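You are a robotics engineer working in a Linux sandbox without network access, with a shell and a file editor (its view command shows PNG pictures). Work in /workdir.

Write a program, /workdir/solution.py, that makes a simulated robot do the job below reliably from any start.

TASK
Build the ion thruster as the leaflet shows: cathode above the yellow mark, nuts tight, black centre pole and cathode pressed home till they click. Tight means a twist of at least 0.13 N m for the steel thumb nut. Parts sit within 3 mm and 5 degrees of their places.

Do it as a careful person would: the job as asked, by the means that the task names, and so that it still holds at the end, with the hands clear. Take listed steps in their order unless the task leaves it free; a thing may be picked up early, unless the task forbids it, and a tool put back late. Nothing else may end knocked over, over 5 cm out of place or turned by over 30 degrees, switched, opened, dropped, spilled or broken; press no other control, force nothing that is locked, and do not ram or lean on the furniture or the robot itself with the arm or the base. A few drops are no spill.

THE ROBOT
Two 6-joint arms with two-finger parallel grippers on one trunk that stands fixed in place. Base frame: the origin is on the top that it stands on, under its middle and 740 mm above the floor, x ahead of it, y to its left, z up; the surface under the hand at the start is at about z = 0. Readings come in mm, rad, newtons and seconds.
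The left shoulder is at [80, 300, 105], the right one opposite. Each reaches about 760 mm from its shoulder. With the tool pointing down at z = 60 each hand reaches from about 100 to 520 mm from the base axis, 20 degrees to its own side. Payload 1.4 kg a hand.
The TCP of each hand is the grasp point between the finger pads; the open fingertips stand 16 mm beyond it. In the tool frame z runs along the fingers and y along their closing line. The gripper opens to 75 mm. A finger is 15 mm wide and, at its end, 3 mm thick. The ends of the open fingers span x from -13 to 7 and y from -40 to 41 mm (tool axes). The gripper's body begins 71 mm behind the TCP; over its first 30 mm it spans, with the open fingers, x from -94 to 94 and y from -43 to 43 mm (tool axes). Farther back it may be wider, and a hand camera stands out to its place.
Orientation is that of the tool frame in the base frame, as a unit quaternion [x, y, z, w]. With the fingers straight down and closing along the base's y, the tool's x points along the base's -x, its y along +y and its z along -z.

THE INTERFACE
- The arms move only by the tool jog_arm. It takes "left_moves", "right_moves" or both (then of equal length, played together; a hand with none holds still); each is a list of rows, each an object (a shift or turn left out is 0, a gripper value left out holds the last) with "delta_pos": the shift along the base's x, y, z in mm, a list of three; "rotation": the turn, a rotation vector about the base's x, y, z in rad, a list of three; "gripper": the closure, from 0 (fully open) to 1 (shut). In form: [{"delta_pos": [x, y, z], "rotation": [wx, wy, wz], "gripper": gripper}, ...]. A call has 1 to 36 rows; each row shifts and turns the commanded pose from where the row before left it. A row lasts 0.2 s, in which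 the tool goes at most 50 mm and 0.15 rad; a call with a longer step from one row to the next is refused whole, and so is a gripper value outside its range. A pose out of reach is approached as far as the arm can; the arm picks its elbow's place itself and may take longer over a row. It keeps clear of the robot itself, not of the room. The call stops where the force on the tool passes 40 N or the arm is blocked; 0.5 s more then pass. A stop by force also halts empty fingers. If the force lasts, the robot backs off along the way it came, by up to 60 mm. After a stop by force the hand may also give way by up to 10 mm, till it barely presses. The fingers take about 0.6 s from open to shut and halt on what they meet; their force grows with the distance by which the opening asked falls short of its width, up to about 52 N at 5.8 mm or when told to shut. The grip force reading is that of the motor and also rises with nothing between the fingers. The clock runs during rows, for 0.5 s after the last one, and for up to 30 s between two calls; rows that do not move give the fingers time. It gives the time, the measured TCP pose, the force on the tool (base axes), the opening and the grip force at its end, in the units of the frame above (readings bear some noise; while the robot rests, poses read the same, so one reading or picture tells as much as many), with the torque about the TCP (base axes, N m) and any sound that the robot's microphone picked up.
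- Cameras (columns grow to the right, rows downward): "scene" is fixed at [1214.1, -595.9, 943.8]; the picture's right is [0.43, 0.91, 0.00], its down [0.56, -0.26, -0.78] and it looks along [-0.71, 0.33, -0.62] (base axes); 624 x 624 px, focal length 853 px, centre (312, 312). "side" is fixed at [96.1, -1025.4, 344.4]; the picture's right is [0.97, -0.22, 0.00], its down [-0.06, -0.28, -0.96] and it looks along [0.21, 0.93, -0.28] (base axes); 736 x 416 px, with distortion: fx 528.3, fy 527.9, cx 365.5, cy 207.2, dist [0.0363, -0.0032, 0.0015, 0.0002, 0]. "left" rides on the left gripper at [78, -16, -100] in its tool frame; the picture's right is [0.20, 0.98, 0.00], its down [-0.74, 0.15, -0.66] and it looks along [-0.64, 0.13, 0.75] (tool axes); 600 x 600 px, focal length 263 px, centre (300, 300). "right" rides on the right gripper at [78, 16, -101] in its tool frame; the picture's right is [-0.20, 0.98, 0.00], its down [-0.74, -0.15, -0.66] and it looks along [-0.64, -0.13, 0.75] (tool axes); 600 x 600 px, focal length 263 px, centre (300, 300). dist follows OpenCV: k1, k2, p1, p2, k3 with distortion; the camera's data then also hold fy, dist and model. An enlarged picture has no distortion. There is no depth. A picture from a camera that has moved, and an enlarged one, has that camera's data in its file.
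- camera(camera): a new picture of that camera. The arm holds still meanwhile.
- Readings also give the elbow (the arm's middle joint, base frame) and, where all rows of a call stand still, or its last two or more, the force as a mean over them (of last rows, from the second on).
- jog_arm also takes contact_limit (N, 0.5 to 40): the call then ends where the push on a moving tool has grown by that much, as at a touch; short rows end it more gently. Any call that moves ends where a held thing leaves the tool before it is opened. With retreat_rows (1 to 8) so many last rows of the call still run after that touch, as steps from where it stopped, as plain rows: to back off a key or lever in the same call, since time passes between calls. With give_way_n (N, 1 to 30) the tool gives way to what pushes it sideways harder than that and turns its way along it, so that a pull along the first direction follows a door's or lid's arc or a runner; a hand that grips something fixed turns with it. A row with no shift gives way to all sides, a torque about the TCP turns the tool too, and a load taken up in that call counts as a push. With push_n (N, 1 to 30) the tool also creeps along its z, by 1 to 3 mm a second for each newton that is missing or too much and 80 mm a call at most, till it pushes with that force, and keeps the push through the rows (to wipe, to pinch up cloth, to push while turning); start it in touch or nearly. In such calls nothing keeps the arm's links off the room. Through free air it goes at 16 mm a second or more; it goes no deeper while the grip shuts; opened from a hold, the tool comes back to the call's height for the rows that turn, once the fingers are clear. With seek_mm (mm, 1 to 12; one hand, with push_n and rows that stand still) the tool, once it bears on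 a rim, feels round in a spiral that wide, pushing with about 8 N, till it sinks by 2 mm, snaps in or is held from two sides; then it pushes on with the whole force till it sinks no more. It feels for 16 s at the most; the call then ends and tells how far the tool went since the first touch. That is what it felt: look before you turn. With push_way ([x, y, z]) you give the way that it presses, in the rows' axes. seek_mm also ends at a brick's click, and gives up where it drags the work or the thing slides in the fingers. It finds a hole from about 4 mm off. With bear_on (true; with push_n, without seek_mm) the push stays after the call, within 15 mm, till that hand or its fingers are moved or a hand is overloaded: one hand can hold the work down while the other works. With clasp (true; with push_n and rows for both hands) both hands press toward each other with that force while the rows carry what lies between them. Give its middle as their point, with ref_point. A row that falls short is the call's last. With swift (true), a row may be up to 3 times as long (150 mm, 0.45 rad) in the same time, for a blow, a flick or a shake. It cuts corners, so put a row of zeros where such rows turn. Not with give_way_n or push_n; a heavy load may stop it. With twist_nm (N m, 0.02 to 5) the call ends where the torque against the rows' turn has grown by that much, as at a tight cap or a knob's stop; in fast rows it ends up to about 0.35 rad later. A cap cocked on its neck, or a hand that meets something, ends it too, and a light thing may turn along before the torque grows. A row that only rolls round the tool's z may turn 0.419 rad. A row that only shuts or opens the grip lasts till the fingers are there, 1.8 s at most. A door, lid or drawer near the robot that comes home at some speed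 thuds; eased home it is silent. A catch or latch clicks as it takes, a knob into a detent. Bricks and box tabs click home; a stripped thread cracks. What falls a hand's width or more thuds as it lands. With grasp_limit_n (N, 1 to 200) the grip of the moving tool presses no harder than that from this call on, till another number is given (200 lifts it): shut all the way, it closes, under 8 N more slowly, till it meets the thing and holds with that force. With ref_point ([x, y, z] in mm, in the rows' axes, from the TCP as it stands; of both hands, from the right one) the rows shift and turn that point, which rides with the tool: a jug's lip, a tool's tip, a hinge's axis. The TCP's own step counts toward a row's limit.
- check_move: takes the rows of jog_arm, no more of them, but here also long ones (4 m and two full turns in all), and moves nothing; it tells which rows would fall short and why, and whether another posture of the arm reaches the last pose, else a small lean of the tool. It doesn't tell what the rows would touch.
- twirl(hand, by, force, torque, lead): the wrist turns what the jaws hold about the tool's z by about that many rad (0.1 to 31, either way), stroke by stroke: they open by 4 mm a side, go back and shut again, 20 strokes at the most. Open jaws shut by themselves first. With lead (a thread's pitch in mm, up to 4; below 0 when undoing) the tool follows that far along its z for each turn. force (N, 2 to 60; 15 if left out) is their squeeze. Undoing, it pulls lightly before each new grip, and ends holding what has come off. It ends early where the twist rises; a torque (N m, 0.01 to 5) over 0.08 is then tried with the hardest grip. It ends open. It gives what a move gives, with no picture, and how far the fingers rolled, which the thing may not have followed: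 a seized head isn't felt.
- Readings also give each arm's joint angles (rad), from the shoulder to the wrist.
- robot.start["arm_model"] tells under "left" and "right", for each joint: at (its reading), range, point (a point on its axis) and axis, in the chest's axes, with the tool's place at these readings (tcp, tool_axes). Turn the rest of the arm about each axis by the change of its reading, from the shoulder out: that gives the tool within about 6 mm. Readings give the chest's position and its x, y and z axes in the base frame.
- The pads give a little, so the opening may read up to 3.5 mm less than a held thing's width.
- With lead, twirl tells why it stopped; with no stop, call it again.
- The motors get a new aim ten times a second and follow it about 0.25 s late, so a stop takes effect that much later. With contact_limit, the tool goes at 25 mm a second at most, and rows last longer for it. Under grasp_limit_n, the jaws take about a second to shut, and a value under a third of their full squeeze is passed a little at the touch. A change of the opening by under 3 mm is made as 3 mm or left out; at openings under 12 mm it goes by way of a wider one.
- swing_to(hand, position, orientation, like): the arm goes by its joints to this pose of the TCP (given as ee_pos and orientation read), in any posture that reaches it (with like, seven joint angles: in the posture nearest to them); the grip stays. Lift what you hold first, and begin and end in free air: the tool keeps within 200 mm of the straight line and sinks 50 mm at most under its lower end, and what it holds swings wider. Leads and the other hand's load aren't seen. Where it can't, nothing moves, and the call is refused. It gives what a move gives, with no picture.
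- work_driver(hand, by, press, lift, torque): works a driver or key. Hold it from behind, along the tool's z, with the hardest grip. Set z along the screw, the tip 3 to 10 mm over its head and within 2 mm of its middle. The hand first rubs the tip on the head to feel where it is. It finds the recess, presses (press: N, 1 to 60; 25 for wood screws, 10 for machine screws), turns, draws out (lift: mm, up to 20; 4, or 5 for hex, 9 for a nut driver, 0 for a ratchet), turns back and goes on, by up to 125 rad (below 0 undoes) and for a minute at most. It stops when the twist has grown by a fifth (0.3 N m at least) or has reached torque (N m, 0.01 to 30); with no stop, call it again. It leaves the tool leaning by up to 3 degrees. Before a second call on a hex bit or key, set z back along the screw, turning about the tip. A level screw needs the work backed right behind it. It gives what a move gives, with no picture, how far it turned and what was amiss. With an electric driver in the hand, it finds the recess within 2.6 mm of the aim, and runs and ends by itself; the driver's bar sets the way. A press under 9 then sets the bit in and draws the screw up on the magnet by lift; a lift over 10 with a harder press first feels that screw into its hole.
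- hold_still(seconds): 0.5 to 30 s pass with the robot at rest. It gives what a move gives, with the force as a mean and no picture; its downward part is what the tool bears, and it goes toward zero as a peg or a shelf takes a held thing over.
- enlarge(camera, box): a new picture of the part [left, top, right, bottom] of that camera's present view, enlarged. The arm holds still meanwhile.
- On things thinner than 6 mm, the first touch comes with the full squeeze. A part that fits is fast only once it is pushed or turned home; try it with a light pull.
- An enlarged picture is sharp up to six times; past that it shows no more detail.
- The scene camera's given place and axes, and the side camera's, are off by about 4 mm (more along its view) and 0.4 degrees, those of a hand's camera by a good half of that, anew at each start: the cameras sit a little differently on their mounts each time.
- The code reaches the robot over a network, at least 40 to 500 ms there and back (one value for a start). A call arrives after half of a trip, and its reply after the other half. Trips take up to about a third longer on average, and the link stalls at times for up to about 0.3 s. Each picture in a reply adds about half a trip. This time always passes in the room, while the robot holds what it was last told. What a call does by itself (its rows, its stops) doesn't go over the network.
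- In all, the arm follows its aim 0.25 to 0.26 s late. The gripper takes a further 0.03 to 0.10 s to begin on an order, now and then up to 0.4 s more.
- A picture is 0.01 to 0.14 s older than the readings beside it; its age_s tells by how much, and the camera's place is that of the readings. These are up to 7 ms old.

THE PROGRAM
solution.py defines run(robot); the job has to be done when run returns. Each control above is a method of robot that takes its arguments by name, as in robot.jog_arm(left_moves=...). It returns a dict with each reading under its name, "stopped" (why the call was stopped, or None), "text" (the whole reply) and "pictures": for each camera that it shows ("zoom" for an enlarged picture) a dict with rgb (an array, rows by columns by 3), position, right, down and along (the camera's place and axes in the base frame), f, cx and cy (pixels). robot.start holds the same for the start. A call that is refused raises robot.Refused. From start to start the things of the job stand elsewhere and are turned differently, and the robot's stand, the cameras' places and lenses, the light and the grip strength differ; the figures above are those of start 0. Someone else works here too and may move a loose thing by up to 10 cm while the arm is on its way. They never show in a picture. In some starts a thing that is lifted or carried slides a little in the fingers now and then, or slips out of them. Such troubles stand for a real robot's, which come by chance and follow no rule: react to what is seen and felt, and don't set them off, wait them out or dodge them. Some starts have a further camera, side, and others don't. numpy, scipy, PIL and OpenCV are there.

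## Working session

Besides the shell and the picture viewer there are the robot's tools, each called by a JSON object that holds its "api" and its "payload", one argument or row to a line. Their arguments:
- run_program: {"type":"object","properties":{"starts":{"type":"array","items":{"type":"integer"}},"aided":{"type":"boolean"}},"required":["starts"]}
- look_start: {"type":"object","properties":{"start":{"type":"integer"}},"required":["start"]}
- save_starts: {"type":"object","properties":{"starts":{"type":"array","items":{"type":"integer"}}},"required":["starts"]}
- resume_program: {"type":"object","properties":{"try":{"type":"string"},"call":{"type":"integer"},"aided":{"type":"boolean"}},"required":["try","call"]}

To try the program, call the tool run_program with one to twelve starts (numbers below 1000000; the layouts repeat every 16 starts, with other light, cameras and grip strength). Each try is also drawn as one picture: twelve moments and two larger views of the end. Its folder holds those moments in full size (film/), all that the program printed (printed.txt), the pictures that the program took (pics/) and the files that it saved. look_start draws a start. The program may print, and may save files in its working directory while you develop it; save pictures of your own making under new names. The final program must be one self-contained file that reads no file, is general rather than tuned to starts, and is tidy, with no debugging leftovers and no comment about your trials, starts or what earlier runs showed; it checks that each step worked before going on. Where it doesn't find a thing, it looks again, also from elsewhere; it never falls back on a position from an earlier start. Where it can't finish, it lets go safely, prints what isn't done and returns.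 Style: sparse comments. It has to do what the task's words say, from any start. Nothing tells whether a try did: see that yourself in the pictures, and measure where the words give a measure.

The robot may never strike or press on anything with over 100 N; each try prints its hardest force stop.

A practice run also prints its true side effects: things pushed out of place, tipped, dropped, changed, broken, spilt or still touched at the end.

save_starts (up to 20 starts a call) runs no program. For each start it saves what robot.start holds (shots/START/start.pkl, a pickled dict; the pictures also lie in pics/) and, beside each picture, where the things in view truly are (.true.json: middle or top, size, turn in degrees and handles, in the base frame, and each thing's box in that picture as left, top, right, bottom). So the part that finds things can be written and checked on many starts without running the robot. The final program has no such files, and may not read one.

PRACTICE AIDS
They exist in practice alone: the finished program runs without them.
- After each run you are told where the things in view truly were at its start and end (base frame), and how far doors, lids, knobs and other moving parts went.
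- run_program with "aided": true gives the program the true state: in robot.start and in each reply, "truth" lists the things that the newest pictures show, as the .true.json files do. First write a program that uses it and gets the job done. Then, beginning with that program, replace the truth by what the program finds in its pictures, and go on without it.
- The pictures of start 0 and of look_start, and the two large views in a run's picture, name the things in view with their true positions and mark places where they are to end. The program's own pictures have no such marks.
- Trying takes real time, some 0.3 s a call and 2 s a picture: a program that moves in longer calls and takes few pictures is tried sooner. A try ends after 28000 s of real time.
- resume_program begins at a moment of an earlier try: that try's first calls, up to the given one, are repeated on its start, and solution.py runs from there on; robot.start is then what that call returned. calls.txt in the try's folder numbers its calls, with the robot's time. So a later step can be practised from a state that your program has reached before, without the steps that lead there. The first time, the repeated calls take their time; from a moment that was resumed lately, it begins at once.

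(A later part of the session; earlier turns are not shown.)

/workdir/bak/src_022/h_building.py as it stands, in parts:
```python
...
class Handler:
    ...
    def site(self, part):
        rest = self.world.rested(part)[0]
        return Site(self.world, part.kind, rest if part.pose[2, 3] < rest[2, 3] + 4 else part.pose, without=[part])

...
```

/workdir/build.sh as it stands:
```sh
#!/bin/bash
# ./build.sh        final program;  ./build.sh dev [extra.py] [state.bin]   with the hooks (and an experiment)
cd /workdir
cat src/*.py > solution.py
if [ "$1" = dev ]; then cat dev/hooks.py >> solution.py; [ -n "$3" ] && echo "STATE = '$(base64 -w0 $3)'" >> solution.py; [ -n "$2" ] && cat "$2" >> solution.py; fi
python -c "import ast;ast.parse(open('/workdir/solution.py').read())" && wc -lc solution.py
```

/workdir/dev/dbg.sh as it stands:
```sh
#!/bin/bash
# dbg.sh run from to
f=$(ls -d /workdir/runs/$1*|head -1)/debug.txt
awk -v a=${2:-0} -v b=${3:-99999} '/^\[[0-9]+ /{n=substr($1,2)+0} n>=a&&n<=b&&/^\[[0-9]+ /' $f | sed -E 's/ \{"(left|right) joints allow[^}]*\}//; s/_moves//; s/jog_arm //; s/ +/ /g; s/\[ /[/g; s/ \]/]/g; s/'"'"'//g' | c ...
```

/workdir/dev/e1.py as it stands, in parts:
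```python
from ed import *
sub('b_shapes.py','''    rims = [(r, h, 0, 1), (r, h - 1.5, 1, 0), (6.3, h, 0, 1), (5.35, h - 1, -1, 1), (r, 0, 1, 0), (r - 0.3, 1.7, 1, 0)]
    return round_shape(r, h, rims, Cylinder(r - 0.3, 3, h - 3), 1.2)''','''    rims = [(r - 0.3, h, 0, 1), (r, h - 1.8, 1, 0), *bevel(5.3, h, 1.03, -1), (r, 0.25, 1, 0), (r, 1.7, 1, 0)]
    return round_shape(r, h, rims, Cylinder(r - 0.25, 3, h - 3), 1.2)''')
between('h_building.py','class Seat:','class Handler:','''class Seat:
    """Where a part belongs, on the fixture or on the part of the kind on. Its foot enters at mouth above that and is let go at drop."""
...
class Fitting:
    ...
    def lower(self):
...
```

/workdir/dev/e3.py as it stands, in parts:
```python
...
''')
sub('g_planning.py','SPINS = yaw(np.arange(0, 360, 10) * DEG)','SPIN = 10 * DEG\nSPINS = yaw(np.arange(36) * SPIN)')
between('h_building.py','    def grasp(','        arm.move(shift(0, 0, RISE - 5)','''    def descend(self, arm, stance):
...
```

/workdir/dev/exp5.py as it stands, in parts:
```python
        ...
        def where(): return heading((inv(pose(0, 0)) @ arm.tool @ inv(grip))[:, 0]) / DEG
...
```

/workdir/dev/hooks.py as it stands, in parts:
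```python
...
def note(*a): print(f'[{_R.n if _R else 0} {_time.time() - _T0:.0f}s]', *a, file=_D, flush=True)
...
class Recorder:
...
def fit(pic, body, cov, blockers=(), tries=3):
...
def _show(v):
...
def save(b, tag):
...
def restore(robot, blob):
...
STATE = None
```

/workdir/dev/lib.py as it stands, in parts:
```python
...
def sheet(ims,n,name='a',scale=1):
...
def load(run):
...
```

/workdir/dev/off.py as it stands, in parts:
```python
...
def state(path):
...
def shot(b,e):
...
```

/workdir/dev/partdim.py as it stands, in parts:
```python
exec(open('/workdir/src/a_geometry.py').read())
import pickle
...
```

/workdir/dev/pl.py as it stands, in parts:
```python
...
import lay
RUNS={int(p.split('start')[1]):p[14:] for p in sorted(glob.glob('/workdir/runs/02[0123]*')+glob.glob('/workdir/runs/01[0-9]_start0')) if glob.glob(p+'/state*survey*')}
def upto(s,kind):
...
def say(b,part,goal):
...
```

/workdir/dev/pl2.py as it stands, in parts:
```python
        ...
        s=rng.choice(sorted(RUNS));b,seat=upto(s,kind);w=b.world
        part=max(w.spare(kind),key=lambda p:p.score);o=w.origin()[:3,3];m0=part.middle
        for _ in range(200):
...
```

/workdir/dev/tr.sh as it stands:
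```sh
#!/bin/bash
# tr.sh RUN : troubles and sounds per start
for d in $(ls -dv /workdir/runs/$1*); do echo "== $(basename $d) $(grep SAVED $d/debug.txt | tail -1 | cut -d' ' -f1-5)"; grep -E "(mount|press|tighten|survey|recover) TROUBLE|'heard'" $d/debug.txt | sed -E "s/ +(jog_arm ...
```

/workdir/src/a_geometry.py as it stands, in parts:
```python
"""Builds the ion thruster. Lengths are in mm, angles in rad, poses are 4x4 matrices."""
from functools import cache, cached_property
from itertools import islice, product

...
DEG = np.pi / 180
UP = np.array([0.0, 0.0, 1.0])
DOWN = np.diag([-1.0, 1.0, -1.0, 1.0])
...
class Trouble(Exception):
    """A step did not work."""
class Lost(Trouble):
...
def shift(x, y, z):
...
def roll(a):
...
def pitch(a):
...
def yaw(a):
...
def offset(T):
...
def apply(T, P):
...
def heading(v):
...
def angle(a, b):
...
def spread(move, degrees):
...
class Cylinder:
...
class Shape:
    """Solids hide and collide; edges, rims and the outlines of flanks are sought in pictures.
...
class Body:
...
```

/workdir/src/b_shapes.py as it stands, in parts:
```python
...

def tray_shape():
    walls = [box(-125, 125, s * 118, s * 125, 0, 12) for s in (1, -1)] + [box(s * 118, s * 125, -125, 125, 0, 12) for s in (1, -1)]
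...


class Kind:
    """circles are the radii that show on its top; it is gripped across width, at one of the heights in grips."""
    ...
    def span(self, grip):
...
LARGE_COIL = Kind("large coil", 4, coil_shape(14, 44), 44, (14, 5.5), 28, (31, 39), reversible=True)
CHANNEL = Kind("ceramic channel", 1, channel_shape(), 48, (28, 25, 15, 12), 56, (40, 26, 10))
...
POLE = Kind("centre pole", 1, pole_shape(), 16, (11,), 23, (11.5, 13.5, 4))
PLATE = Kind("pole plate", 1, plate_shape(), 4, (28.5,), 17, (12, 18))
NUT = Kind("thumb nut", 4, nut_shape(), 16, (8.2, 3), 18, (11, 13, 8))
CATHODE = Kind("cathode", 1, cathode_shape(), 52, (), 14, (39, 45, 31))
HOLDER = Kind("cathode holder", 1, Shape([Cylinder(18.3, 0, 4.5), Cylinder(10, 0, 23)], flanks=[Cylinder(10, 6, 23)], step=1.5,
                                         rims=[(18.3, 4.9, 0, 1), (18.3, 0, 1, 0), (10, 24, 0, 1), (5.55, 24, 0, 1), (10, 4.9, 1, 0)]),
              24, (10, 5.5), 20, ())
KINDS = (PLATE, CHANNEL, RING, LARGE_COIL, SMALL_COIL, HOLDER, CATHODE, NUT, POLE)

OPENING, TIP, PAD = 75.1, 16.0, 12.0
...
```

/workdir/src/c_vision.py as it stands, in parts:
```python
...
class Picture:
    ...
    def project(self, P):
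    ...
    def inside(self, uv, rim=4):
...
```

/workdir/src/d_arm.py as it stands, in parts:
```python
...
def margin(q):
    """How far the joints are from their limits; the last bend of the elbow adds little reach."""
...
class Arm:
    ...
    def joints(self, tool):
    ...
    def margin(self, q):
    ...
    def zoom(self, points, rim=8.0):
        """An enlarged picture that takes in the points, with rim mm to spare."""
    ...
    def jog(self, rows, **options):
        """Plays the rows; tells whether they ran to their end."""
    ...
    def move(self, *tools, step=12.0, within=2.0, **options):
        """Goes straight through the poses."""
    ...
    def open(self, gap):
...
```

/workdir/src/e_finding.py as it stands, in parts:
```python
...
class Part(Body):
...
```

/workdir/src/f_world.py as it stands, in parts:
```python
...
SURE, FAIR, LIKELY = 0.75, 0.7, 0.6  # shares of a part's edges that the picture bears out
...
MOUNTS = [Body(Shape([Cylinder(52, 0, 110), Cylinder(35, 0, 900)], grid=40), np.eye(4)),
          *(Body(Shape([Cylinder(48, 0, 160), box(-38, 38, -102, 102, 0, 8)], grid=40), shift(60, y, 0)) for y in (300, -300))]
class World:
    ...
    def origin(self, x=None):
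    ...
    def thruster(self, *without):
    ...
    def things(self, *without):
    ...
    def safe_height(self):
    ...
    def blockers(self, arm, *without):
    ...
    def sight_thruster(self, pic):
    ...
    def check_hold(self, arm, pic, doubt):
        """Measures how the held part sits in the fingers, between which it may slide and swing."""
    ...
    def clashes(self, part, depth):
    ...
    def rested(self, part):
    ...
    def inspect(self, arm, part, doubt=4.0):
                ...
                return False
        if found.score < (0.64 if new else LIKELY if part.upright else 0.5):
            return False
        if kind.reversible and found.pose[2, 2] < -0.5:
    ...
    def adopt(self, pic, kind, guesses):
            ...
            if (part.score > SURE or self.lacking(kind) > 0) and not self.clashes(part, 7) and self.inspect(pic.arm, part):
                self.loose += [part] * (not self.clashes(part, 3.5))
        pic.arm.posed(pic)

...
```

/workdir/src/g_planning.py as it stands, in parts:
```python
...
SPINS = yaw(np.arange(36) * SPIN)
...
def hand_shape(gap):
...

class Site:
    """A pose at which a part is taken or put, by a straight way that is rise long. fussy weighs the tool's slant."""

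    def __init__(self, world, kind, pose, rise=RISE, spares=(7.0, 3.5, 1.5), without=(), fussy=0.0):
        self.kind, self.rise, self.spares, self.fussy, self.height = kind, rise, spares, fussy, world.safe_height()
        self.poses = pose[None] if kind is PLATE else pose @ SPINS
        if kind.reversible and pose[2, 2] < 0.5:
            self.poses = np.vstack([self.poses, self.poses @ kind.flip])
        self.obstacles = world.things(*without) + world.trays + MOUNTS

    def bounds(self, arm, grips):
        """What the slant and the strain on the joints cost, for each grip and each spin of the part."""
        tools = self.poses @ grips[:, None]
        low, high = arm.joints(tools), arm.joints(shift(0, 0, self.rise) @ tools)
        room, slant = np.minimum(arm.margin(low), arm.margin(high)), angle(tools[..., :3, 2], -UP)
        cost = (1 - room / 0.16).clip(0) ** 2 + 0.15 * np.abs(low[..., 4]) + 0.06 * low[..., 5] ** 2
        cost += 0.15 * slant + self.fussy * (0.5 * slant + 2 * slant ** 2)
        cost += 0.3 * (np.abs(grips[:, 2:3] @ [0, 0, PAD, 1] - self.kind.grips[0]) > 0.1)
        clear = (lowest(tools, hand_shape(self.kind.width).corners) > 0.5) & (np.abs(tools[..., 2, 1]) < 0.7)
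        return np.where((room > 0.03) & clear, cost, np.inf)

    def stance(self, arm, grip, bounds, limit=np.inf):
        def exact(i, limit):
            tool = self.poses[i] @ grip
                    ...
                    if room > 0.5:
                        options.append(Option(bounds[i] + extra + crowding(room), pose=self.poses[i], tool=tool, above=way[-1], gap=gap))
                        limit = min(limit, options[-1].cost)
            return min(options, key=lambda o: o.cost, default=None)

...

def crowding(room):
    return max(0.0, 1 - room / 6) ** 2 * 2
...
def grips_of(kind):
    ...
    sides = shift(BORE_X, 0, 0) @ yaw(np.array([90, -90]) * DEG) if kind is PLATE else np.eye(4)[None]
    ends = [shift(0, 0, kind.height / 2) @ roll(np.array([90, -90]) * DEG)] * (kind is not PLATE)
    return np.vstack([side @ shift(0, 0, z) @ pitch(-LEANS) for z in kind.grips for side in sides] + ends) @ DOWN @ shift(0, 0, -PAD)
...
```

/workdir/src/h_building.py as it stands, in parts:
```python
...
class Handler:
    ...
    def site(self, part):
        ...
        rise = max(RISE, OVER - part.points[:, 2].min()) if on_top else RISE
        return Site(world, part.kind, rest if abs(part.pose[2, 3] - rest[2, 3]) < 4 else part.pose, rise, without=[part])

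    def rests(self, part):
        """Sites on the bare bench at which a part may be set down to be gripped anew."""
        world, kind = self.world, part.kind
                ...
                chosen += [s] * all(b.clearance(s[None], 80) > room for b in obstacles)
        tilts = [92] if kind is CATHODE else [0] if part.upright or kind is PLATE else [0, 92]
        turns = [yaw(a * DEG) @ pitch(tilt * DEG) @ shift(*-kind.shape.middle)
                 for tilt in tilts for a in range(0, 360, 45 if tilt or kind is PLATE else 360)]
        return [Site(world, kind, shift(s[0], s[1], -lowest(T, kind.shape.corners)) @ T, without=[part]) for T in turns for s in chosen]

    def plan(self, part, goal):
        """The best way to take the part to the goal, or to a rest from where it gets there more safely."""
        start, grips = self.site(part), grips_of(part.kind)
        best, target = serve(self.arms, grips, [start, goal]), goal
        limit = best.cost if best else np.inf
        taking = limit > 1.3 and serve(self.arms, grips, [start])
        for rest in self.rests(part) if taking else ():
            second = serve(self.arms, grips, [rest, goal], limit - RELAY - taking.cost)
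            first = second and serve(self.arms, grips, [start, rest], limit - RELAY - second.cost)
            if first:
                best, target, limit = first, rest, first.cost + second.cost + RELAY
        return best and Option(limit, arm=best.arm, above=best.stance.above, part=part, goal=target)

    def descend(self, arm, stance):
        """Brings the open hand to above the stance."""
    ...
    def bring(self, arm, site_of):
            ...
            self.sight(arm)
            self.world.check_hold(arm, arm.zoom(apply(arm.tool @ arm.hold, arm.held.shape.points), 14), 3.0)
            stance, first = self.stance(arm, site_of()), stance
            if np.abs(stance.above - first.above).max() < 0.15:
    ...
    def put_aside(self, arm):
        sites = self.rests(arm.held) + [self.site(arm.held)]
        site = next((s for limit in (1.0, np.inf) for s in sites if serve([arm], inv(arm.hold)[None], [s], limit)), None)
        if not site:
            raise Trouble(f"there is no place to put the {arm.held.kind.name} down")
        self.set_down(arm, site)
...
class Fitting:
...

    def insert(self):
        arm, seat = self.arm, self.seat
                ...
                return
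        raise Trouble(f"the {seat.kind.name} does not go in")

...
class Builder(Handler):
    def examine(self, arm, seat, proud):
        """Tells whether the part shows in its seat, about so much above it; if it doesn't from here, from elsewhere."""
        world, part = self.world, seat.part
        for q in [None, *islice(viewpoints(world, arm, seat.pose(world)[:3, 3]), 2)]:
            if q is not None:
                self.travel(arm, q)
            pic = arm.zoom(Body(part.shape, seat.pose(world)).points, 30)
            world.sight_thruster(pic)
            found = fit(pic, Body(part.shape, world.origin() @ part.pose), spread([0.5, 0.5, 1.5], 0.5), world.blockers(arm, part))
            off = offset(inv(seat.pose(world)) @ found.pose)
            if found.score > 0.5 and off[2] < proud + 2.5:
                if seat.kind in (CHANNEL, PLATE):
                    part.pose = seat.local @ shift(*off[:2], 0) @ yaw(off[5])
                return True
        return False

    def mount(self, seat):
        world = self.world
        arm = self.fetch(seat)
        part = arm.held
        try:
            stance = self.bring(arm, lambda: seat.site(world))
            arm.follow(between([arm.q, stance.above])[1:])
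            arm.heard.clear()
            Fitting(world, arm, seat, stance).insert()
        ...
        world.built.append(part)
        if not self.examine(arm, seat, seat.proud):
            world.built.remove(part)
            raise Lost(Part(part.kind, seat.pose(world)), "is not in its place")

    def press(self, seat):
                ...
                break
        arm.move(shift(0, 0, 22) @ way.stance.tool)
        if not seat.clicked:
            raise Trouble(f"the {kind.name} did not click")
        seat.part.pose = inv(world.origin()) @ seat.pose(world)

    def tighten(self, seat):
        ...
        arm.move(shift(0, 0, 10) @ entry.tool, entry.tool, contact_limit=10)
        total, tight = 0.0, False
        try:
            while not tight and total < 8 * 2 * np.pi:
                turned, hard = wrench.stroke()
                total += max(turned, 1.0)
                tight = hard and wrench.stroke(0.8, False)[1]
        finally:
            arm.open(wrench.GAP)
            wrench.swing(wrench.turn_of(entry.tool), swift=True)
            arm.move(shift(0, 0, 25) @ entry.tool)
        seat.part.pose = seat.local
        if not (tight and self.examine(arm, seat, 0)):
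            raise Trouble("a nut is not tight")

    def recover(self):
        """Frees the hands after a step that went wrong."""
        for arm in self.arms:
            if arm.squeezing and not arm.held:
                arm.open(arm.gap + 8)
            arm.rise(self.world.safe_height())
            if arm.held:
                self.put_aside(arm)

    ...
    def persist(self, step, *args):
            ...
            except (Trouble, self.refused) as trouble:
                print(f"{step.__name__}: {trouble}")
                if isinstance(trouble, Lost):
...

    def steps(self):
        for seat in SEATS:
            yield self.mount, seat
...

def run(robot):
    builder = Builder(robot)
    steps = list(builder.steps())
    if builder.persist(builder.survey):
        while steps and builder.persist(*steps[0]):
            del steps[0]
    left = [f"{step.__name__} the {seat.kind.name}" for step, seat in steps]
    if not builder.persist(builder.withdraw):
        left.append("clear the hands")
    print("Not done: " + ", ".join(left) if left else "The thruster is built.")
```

View /workdir/pics/a.png

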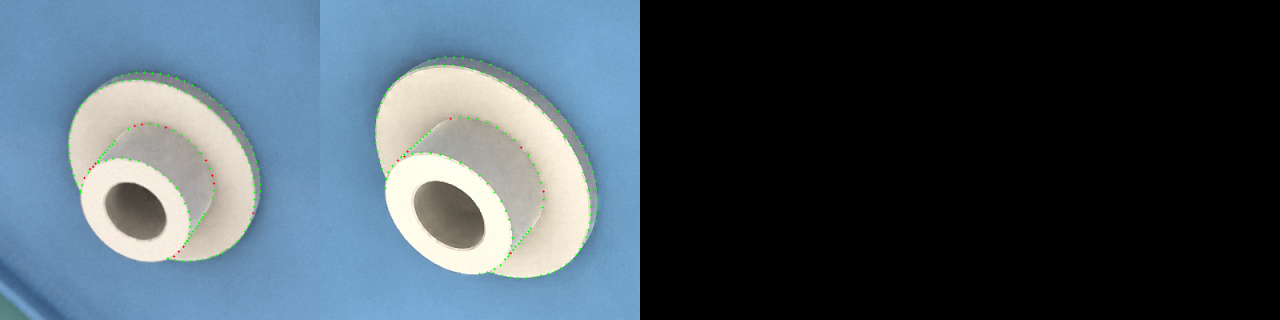

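```bash
cd /workdir; dev/e <<'EOF'
between('b_shapes','HOLDER = Kind(','KINDS = (','''HOLDER = Kind("cathode holder", 1, holder_shape(), 23, (10, 5.5), 20, ())
''')
sub('b_shapes','''def tray_shape():''','''def holder_shape():
    rims = [(18, 0.7, 1, 0), (18, 5.1, 0, 1), (10, 5.5, 1, 0), (10, 23.1, 0, 1), (5.5, 23.1, 0, 1)]
    return Shape([Cylinder(17.9, 0, 4.7), Cylinder(10, 0, 22.5)], rims=rims, flanks=[Cylinder(10, 6, 22)], step=1.5)


def tray_shape():''')
sub('f_world','''        if found.score < (0.64 if new else LIKELY if part.upright else 0.5):
''','''        if found.score < (LIKELY if found.pose[2, 2] > 0.9 else FAIR if new else 0.5):
''')
sub('f_world','''                self.loose += [part] * (not self.clashes(part, 3.5))
''','''                afloat = norm((part.pose - self.rested(part)[0])[:3, 3]) > 12 and self.thruster().clearance(part.points) > 4
                self.loose += [part] * (not afloat and not self.clashes(part, 3.5))
''')
sub('g_planning','roll(np.array([90, -90]) * DEG)] *','roll(np.array([90, -90]) * DEG) @ shift(0, 0, 2)] *')
between('g_planning','class Site:','        tools = self.poses @ grips[:, None]','''class Site:
    """A pose at which a part is taken or put, by a straight way that is rise long.

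    At a seat, fussy weighs the tool's slant, and the camera should look down on it.
    """

    def __init__(self, world, kind, pose, rise=RISE, spares=(7.0, 3.5, 1.5), without=(), fussy=0.0):
        self.kind, self.rise, self.spares, self.fussy, self.height = kind, rise, spares, fussy, world.safe_height()
        self.poses = pose[None] if kind is PLATE else pose @ SPINS
        if kind.reversible and pose[2, 2] < 0.5:
            self.poses = np.vstack([self.poses, self.poses @ kind.flip])
        self.count, self.obstacles = len(self.poses), world.things(*without) + world.trays + MOUNTS

    def tipped(self):
        """The same site on the bench, where the part may also be let go aslant, to settle by itself."""
        site, middle = copy(self), shift(*self.kind.shape.middle)
        poses = np.vstack([self.poses @ middle @ pitch(a * DEG) @ inv(middle) for a in (0, 9, -9, 18, -18)])
        site.poses = shift(0, 0, -lowest(poses, self.kind.shape.corners)) @ poses
        return site

    def bounds(self, arm, grips):
        """What the slant and the strain on the joints cost, for each grip and each spin of the part."""
''')
sub('g_planning','''        cost += 0.3 * (np.abs(grips''','''        cost += (self.fussy > 0) * ((self.poses[0, 2, 3] + 25 - (tools @ arm.mount)[..., 2, 3]) / 15).clip(0, 2)
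        cost += 2 * angle(self.poses[:, :3, 2], self.poses[np.arange(len(self.poses)) % self.count, :3, 2])
        cost += 0.3 * (np.abs(grips''')
sub('g_planning','''                        options.append(Option(bounds[i] + extra + crowding(room), pose=self.poses[i], tool=tool, above=way[-1], gap=gap))
                        limit = min(limit, options[-1].cost)
''','''                        cost = bounds[i] + extra + crowding(room)
                        options.append(Option(cost, pose=self.poses[i % self.count], tool=tool, above=way[-1], gap=gap))
                        limit = min(limit, cost)
''')
sub('a_geometry','from functools import','from copy import copy\nfrom functools import')
sub('h_building','rest if abs(part.pose[2, 3] - rest[2, 3]) < 4 else part.pose','rest if part.pose[2, 3] < rest[2, 3] + 4 else part.pose')
sub('h_building','''    def rests(self, part):
''','''    def rests(self, part, upright):
''')
between('h_building','        tilts = [92] if kind is CATHODE','        return [Site(world, kind, shift(s[0]','''        headings = np.arange(0, 360, 360 if upright and kind is not PLATE else 45) * DEG
        turns = yaw(headings) @ pitch(0.0 if upright else 92 * DEG) @ shift(*-kind.shape.middle)
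''')
between('h_building','        start, grips = self.site(part), grips_of','    def descend(self','''        start, grips = self.site(part), grips_of(part.kind)
        best, target = serve(self.arms, grips, [start, goal]), goal
        limit = best.cost if best else np.inf
        taking = limit > 1.3 and serve(self.arms, grips, [start])
        for put, take, onward, toll in self.relays(part, goal) if taking else ():
            second = serve(self.arms, grips, [take, onward], limit - toll - taking.cost)
            first = second and serve(self.arms, grips, [start, put], limit - toll - second.cost)
            if first:
                best, target, limit = first, put, first.cost + second.cost + toll
        return best and Option(limit, arm=best.arm, above=best.stance.above, part=part, goal=target)

''')
sub('h_building','''    def plan(self, part, goal):
''','''    def relays(self, part, goal):
        """Where a part may be put, taken again and carried on to, with the cost of that. A tumbled one is stood up in stages."""
        if part.upright or part.kind in (PLATE, CATHODE):
            return [(rest, rest, goal, RELAY) for rest in self.rests(part, part.kind is not CATHODE)]
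        standing, lying = self.rests(part, True), self.rests(part, False)
        return ([(rest.tipped(), rest, goal, RELAY) for rest in standing]
                + [(rest.tipped(), rest, then.tipped(), 3 * RELAY) for rest, then in zip(lying, cycle(standing))])

    def plan(self, part, goal):
''')
sub('a_geometry','import islice, product','import cycle, islice, product')
sub('h_building','''        sites = self.rests(arm.held) + [self.site(arm.held)]
''','''        part = arm.held
        sites = self.rests(part, part.kind is not CATHODE) + self.rests(part, part.upright) + [self.site(part)]
''')
sub('h_building','''there is no place to put the {arm.held.kind.name} down''','''there is no place to put the {part.kind.name} down''')
sub('h_building','''            self.world.check_hold(arm, arm.zoom(apply(arm.tool @ arm.hold, arm.held.shape.points), 14), 3.0)
''','''            for doubt in (3.0, 8.0):
                if self.world.check_hold(arm, arm.zoom(apply(arm.tool @ arm.hold, arm.held.shape.points), 3 * doubt + 5), doubt):
                    break
''')
between('h_building','    def insert(self):','        raise Trouble(f"the {seat.kind.name} does not go in")','''    def sink(self, height, step):
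        """Tells whether the part got below that height; the soft arm lags, so it aims lower."""
        for lead in (2.5, 7):
            if self.miss[2] > height:
                self.arm.move(self.tool(height - lead), step=step, within=np.inf, contact_limit=8)
        return self.miss[2] <= height

    def insert(self):
        seat = self.seat
        for _ in range(3):
            self.line_up()
            if not self.sink(seat.mouth - 4, 2):
                self.arm.jog([{}] * 2, push_n=6, push_way=[0, 0, -1], seek_mm=4)
            if self.miss[2] <= seat.mouth - 4 and self.sink(seat.drop + 2, 5):
                return
''')
EOF
./build.sh; cd dev; sed -i 's/part=max(w.spare(kind),key=lambda p:p.score)/part=max(w.spare(kind) or [Part(kind,shift(300,-300,0))],key=lambda p:p.score)/' pl2.py; cat > t.py <<'EOF'
from why import *
b=state('024_start1/state_719*');w=b.world
for x in (645,656,675):
    T=shift(x,-319,8.4)@yaw(1.43)@pitch(92*DEG)
    p=Part(CATHODE,T);p.score=.85;w.loose=[q for q in w.loose if q.kind is not CATHODE]+[p]
    print(say(b,p,SEATS[-1].site(w)),flush=True)
EOF
(timeout 560 python pl2.py 0 > /tmp/pl2_0.txt 2>&1 &); python t.py; timeout 400 python pl.py; cat /tmp/pl2_0.txt
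```

```text
 1946 92021 solution.py
5.2 right rest92 span 52 lean 90 slant 40 11s
5.3 right rest92 span 52 lean 90 slant 40 11s
NONE take=False 0s
0 [ 298.71 -542.36    7.04] 2.3 right direct span 14 lean 60 slant 31 5s
1 [ 626.12 -286.02   11.36] 6.5 right direct span 14 lean 96 slant 33 20s
2 [ 366.41 -655.48   11.27] 5.9 right rest92 span 52 lean 90 slant 8 26s
4 [ 424.85 -337.01   12.8 ] 2.8 right direct span 14 lean 78 slant 22 9s
6 [ 145.89 -377.21    7.13] 3.9 right direct span 14 lean 84 slant 11 15s
7 [ 235.56 -217.13    6.58] 3.0 right direct span 14 lean 78 slant 15 8s
9 [ 366.14 -159.05   15.85] 0.7 right direct span 14 lean 48 slant 37 0s
10 [ 225.54 -180.9     7.11] 2.5 right direct span 14 lean 84 slant 8 7s
11 [ 368.81 -501.92   12.08] 2.9 right direct span 14 lean 84 slant 8 7s
12 [ 209.33 -551.23   11.62] 2.6 right direct span 14 lean 78 slant 15 9s
15 [ 164.17 -393.09   12.49] 4.9 right direct span 14 lean 84 slant 12 18s
11 thumb nut 90 [278. -22.  12.] 4.3 right rest92 span 18 lean 90 slant 0 20s
8 thumb nut 90 [332.  53.   8.] 4.8 right rest92 span 16 lean 90 slant 0 41s
9 thumb nut 180 [296. -66.  20.] NONE take=False 75s
```

```bash
cd /workdir/dev; cat > t.py <<'EOF'
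from off import *
ims=[]
for run in ('023_start1','024_start1'):
    b=state(run+'/state*survey*');row=[]
    for e in load(run):
        if e[1] in('camera','enlarge') and 135<e[0]<310 and e[2]['camera']=='right':
            pic=shot(b,e);p=np.array([[630,-290,10.]])
            if pic.inside(pic.project(p),15).all():
                u=pic.project(p)[0];r=int(pic.f*70/norm(p-pic.eye));im=cv2.resize(cv2.getRectSubPix(pic.rgb,(2*r,2*r),tuple(u)),(200,200));cv2.putText(im,f"{e[0]} {e[3].get('time_s','')}",(3,20),0,.6,(255,255,0),2);row.append(im)
    ims+=(row+[np.zeros((200,200,3),np.uint8)]*7)[:7]
sheet(ims,7)
EOF
python t.py; cd ..; dev/dbg.sh 024_start1 140 150 150 | grep -E "\{|grasp " | sed -E 's/ M \[[^]]*\]//'
```

```text
[140 604s] grasp right anode ring@[541. -278. 9.] [1.3 0. 26.9 -0. -174. -0.] opt(cost=0.60 above=[0.15 0.85 0.91 1.42 0.09 -1.85] gap=63.00)
[141 606s] {right: 1} [544.8 -289.6 137.1] F [0.1 -0.4 -0.3] gap 63.9 0.0 
[142 607s] {right: 4} [535.2 -288.8 53.6] F [-3.2 -0.3 -0.8] gap 63.9 0.1 
[144 610s] {right: 3, contact_limit: 12} [537.4 -288.4 34.5] F [-2.4 -0.3 0.6] gap 63.9 0.1 
[146 612s] {right: 1, contact_limit: 12} [538.9 -288.9 29.5] F [0.3 0.3 1.] gap 63.9 0.0 
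[147 613s] {right: 1, contact_limit: 12} [538.5 -289.7 26.5] F [-0.5 0.4 -0.1] gap 63.9 0.1 
[148 616s] {right: 1, grasp_limit_n: 50} [538.1 -289.5 25.7] F [1.3 1. 1.5] gap 47.4 54.3 
[149 618s] {right: 3} [537.9 -289.5 55.3] F [-2.3 -0.7 -1.8] gap 47.4 53.8 
[150 624s] {right: 10} [392.6 -159. 143.9] F [2.5 0.9 -0.1] gap 47.4 54.3 
```

View /workdir/pics/a.png

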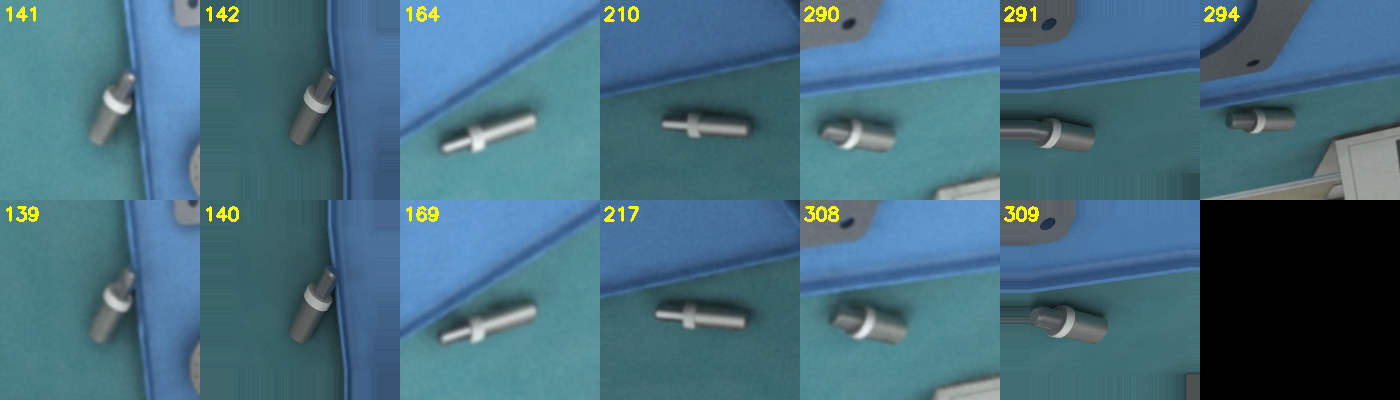

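```bash
cd /workdir/dev; cat /tmp/pl2_0.txt; cat > t.py <<'EOF'
from why import *
b=state('024_start1/state_719*');w=b.world;a=b.arms[0]
T=shift(675,-319,8.4)@yaw(1.43)@pitch(92*DEG)
p=Part(CATHODE,T);p.score=.85;w.loose=[q for q in w.loose if q.kind is not CATHODE]+[p]
site=b.site(p)
for g in grips_of(CATHODE)[-2:]:
    for P in site.poses:
        t=P@g;sl=angle(t[:3,2],-UP)/DEG
        if sl<55 and t[0,2]>0.3 and abs(a.joints(t)[5])<1: print(round(sl),a.joints(t),a.margin(a.joints(t)).round(3),a.margin(a.joints(shift(0,0,30)@t)).round(3),lowest(t,hand_shape(14).corners).round(1),[round(clearance(a,a.joints(t)[None],59,[o]),1) for o in site.obstacles])
EOF
python t.py
```

```text
11 thumb nut 90 [278. -22.  12.] 4.3 right rest92 span 18 lean 90 slant 0 20s
8 thumb nut 90 [332.  53.   8.] 4.8 right rest92 span 16 lean 90 slant 0 41s
9 thumb nut 180 [296. -66.  20.] NONE take=False 75s
50 [0.04 0.91 1.14 0.29 0.15 0.19] 0.217 0.198 -12.9 [np.float64(-13.0), np.float64(-13.0), np.float64(-13.0), np.float64(-13.0), np.float64(-13.0), np.float64(-13.0), np.float64(-13.0), np.float64(-13.0), np.float64(-13.0)]
40 [0.03 1.12 0.65 0.75 0.13 0.21] 0.069 0.01 1.8 [np.float64(0.9), np.float64(0.9), np.float64(0.9), np.float64(0.9), np.float64(0.9), np.float64(0.9), np.float64(0.9), np.float64(0.9), np.float64(0.9)]
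30 [0.02 1.31 0.24 1.15 0.1  0.23] -0.055 -0.055 2.5 [np.float64(-6.7), np.float64(-6.7), np.float64(-6.7), np.float64(-6.7), np.float64(-6.7), np.float64(-6.7), np.float64(-6.7), np.float64(-6.7), np.float64(-6.7)]
20 [0.01 1.31 0.24 1.33 0.08 0.23] -0.055 -0.055 3.3 [np.float64(-17.2), np.float64(-17.2), np.float64(-17.2), np.float64(-17.2), np.float64(-17.2), np.float64(-17.2), np.float64(-17.2), np.float64(-17.2), np.float64(-17.2)]
```

```bash
cd /workdir; pkill -f pl2.py; dev/e <<'EOF'
between('g_planning','    def bounds(self, arm, grips):','def crowding(room):','''    def bounds(self, arm, grips):
        """What the slant and the strain on the joints cost, for each grip and each spin of the part."""
        tools = self.poses @ grips[:, None]
        table = np.full(tools.shape[:2], np.inf)
        k, i = np.nonzero((lowest(tools, hand_shape(self.kind.width).corners) > 0.5) & (np.abs(tools[..., 2, 1]) < 0.7))
        tools = tools[k, i]
        low, high = arm.joints(tools), arm.joints(shift(0, 0, self.rise) @ tools)
        room, slant = np.minimum(arm.margin(low), arm.margin(high)), angle(tools[:, :3, 2], -UP)
        cost = (1 - room / 0.16).clip(0) ** 2 + 0.15 * np.abs(low[:, 4]) + 0.06 * low[:, 5] ** 2
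        cost += 0.15 * slant + self.fussy * (0.5 * slant + 2 * slant ** 2)
        cost += (self.fussy > 0) * ((self.poses[0, 2, 3] + 25 - (tools @ arm.mount)[:, 2, 3]) / 15).clip(0, 2)
        cost += 2 * angle(self.poses[i, :3, 2], self.poses[i % self.count, :3, 2])
        cost += 0.3 * (np.abs(grips[k, 2] @ [0, 0, PAD, 1] - self.kind.grips[0]) > 0.1)
        table[k, i] = np.where(room > 0.03, cost, np.inf)
        return table

    def approach(self, arm, tool):
        """The gap with the best room on the way to the tool's pose, what the lack of room costs, and the posture above."""
        way = arm.joints(shift(0, 0, np.linspace(0, self.rise, 2 + int(self.rise / 12))) @ tool)
        best = (None, np.inf, way[-1])
        for extra, spare in zip((0, 0.5, 1.3), self.spares):
            gap = self.kind.span(inv(self.poses[0]) @ tool) + 2 * spare
            room = clearance(arm, way[:1], gap, self.obstacles) if extra < best[1] else 0
            if room < -6:
                break
            if room > 0.5:
                arc = between([way[-1], lifted(arm, way[-1], self.height)], 0.07)
                room = min(room, clearance(arm, np.vstack([way[1:], arc[1:]]), gap, self.obstacles))
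            if room > 0.5 and extra + crowding(room) < best[1]:
                best = (gap, extra + crowding(room), way[-1])
        return best

    def stance(self, arm, grip, bounds, limit=np.inf):
        def exact(i, limit):
            tool = self.poses[i] @ grip
            key = arm.side, tool.tobytes()
            if key not in self.known:
                self.known[key] = self.approach(arm, tool)
            gap, cost, above = self.known[key]
            return Option(bounds[i] + cost, pose=self.poses[i % self.count], tool=tool, above=above, gap=gap)

        return cheapest(bounds, exact, limit)


''')
sub('g_planning','''        self.count, self.obstacles = len(self.poses), world''','''        self.count, self.known, self.obstacles = len(self.poses), {}, world''')
EOF
./build.sh; cd dev; (timeout 560 python pl2.py 0 > /tmp/pl2_0.txt 2>&1 &); timeout 560 python pl2.py 1; cat /tmp/pl2_0.txt
```

```text
 1957 92414 solution.py
6 thumb nut 90 [ 338. -191.   20.] NONE take=False 6s
7 thumb nut 90 [411.   2.  20.] NONE take=False 12s
11 thumb nut 180 [253. -63.  12.] 6.9 right rest92 span 18 lean 150 slant 30 41s
7 thumb nut 180 [337.  81.   8.] 7.1 left rest92 span 18 lean 144 slant 36 29s
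6 centre pole 90 [ 217. -236.   11.] 1.6 right rest0 span 23 lean 54 slant 36 4s
6 centre pole 90 [ 298. -327.   15.] 3.0 right rest92 span 23 lean 90 slant 0 6s
5 centre pole 180 [349. -63.  20.] NONE take=False 23s
8 centre pole 180 [ 284. -190.    8.] 4.4 right rest92 span 23 lean 138 slant 42 9s
8 large coil 90 [357.  89.  14.] 2.7 left rest0 span 28 lean 60 slant 30 6s
7 large coil 90 [385.  21.  26.] 2.4 left rest0 span 28 lean 72 slant 21 8s
3 small coil 90 [398. 167.  15.] 2.2 left rest0 span 23 lean 48 slant 42 6s
11 small coil 90 [311. -81.  15.] 2.8 left rest0 span 23 lean 66 slant 26 13s
5 ceramic channel 90 [ 222. -127.   28.] 1.3 right rest0 span 56 lean 54 slant 37 4s
8 ceramic channel 90 [ 251. -240.   32.] 1.5 right rest0 span 56 lean 66 slant 24 5s
12 ceramic channel 180 [ 251. -383.   24.] 3.7 right rest92 span 56 lean 132 slant 48 53s
10 ceramic channel 180 [ 336. -253.   24.] 3.5 right rest92 span 56 lean 126 slant 54 23s
12 anode ring 90 [ 270. -388.   24.] 2.3 right rest0 span 49 lean 54 slant 37 9s
2 anode ring 90 [ 470. -380.   24.] 2.2 right rest0 span 49 lean 48 slant 42 5s
9 cathode 90 [ 343. -124.   20.] 1.7 right direct span 14 lean 60 slant 36 7s
10 cathode 90 [ 161. -147.    8.] 1.8 right direct span 14 lean 54 slant 36 14s
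11 thumb nut 90 [278. -22.  12.] 4.3 right rest92 span 18 lean 90 slant 0 18s
8 thumb nut 90 [332.  53.   8.] 4.8 right rest92 span 16 lean 90 slant 0 30s
9 thumb nut 180 [296. -66.  20.] NONE take=False 29s
0 thumb nut 180 [321.  57.  12.] 7.0 right rest92 span 18 lean 150 slant 30 37s
0 centre pole 90 [ 331. -205.   11.] 4.4 right rest92 span 16 lean 90 slant 30 15s
9 centre pole 90 [ 302. -176.   11.] 4.5 right rest92 span 16 lean 90 slant 10 12s
8 centre pole 180 [ 340. -224.   12.] 4.3 right rest92 span 23 lean 138 slant 42 14s
10 centre pole 180 [ 231. -252.    8.] 4.5 right rest92 span 23 lean 144 slant 36 16s
10 large coil 90 [415. -36.  14.] 3.4 right rest0 span 28 lean 72 slant 21 29s
5 large coil 90 [394. 263.  18.] 1.8 left rest0 span 28 lean 48 slant 42 5s
7 small coil 90 [475. 183.  15.] 3.5 left rest92 span 38 lean 90 slant 10 26s
5 small coil 90 [336. 139.  15.] 2.9 left rest92 span 23 lean 90 slant 0 16s
4 ceramic channel 90 [ 368. -267.   28.] 1.4 right rest0 span 56 lean 48 slant 46 4s
0 ceramic channel 90 [ 179. -267.   28.] 1.2 right rest0 span 56 lean 54 slant 37 5s
10 ceramic channel 180 [ 298. -262.   24.] 3.6 right rest92 span 56 lean 138 slant 42 26s
```

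```bash
cd /workdir; pkill -f pl2.py; dev/e <<'EOF'
between('h_building','    def examine(self','    def mount(self','''    def examine(self, arm, seat, proud):
        """Makes sure that the part shows in its seat and tells whether about so much above it; in doubt, it looks from elsewhere."""
        world, part, least = self.world, seat.part, np.inf
        for q in [None, *islice(viewpoints(world, arm, seat.pose(world)[:3, 3]), 2)]:
            if q is not None:
                self.travel(arm, q)
            pic = arm.zoom(Body(part.shape, seat.pose(world)).points, 30)
            world.sight_thruster(pic)
            body = Body(part.shape, seat.pose(world) @ shift(0, 0, proud))
            found = fit(pic, body, spread([0.5, 0.5, 2], 0.5), world.blockers(arm, part))
            off = offset(inv(seat.pose(world)) @ found.pose)
            least = min(least, off[2] if found.score > 0.5 else np.inf)
            if least < proud + 2.5:
                part.pose = inv(world.origin()) @ body.pose
                if seat.kind in (CHANNEL, PLATE):
                    part.pose = part.pose @ shift(*off[:2], 0) @ yaw(off[5])
                return True
        if least > seat.proud + 2.5:
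            world.built.remove(part)
            seat.part = None
            raise Lost(Part(part.kind, seat.pose(world)), "is not in its place")
        return False

''')
sub('h_building','''        if not self.examine(arm, seat, seat.proud):
            world.built.remove(part)
            raise Lost(Part(part.kind, seat.pose(world)), "is not in its place")
''','''        self.examine(arm, seat, seat.proud)
''')
sub('h_building','''        if not seat.clicked:
            raise Trouble(f"the {kind.name} did not click")
        seat.part.pose = inv(world.origin()) @ seat.pose(world)
''','''        if not (self.examine(arm, seat, 0) and seat.clicked):
            raise Trouble(f"the {kind.name} did not click home")
''')
sub('h_building','''        arm.move(shift(0, 0, 22) @ way.stance.tool)
''','''        arm.move(shift(0, 0, 22) @ way.stance.tool)
        arm.open(kind.width + 14)
''')
between('h_building','        total, tight = 0.0, False','    def recover(self','''        total, tight = 0.0, False
        with suppress(Trouble):
            while not tight and total < 8 * 2 * np.pi:
                turned, hard = wrench.stroke()
                total += max(turned, 1.0)
                tight = hard and wrench.stroke(0.8, False)[1]
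        arm.open(wrench.GAP)
        wrench.swing(wrench.turn_of(entry.tool), swift=True)
        arm.move(shift(0, 0, 25) @ entry.tool)
        seat.part.pose = seat.local
        if not (self.examine(arm, seat, 0) and tight):
            raise Trouble("the nut is not tight")

    def install(self, seat):
        if not seat.part:
            self.mount(seat)
        if seat.kind in (POLE, CATHODE):
            self.press(seat)
        if seat.kind is NUT:
            self.tighten(seat)

''')
s=open('/workdir/src/h_building.py').read()
s=s[:s.index('\n    def steps(self')]+'''

def run(robot):
    builder, seats = Builder(robot), list(SEATS)
    if builder.persist(builder.survey):
        while seats and builder.persist(builder.install, seats[0]):
            del seats[0]
    left = [f"fit the {seat.kind.name}" for seat in seats]
    if not builder.persist(builder.withdraw):
        left.append("clear the hands")
    print("Not done: " + ", ".join(left) if left else "The thruster is built.")
'''
s=s.replace('''print(f"{step.__name__}: {trouble}")''','''print(f"Trouble: {trouble}")''')
open('/workdir/src/h_building.py','w').write(s)
EOF
cat > dev/full.py <<'EOF'
def run(robot):
    try:
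        if STATE: b = restore(robot, STATE); b.refused = robot.Refused
        else:
            b = Builder(Recorder(robot)); b.done = 0; b.survey(); save(b, 'survey')
        for seat in SEATS[b.done:]:
            if not b.persist(b.install, seat): break
            b.done += 1
            save(b, f's{b.done}')
        print('DONE' if b.done == 14 else 'FAILED', b.persist(b.withdraw))
    except Exception:
        note(_tb.format_exc()); print(_tb.format_exc()[-200:])
EOF
cat > dev/drops.py <<'EOF'
_grasp0, _drops, _rng = Builder.grasp, {}, np.random.default_rng()
_print = print
def print(*a, **k):
    if k or not str(a[0]).startswith('Trouble'): _print(*a, **k)
def _grasp(self, arm, part, grip, stance):
    _grasp0(self, arm, part, grip, stance)
    n = _drops.get(self.done, 0)
    chance = {NUT: .4, POLE: .6, CATHODE: .4, LARGE_COIL: .15, PLATE: .15}.get(part.kind, .3) if n == 0 else 0.4 * (n == 1 and not part.upright and not part.kind.reversible and part.kind is not CATHODE)
    _drops[self.done] = 9
    if _rng.random() > chance: return
    _drops[self.done] = n + 1
    o = self.world.origin()[:3, 3]; spot = part.middle + (o - part.middle) * _rng.random() * 0.5
    lean = 0 if part.kind in (PLATE, CATHODE) else 75
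    tools = np.array([shift(*spot[:2], 125) @ yaw(heading(spot - arm.base[:3, 3]) + t) @ pitch(a * DEG) @ DOWN for a in range(-lean, lean + 1, 5) for t in (_rng.uniform(-1, 1),)])
    Q = arm.joints(tools); ok = arm.margin(Q) > .05
    if ok.any(): self.travel(arm, Q[ok][np.argmin((tools[ok] @ arm.hold)[:, 2, 2])])
    part.pose = arm.tool @ arm.hold; note('DROP', _show(part), 'tilt', round(angle(part.pose[:3, 2], UP) / DEG))
    arm.open(OPENING)
    raise Lost(part, 'slipped out of the fingers')
Builder.grasp = _grasp
EOF
cat dev/drops.py dev/full.py > dev/exp_drop.py; sed -i 's/(mount|press|tighten|survey|recover) TROUBLE/(install|survey|recover) TROUBLE/' dev/tr.sh; cp -r src bak/src_025; ./build.sh dev dev/exp_drop.py
```

```text
  2122 101851 solution.py
```

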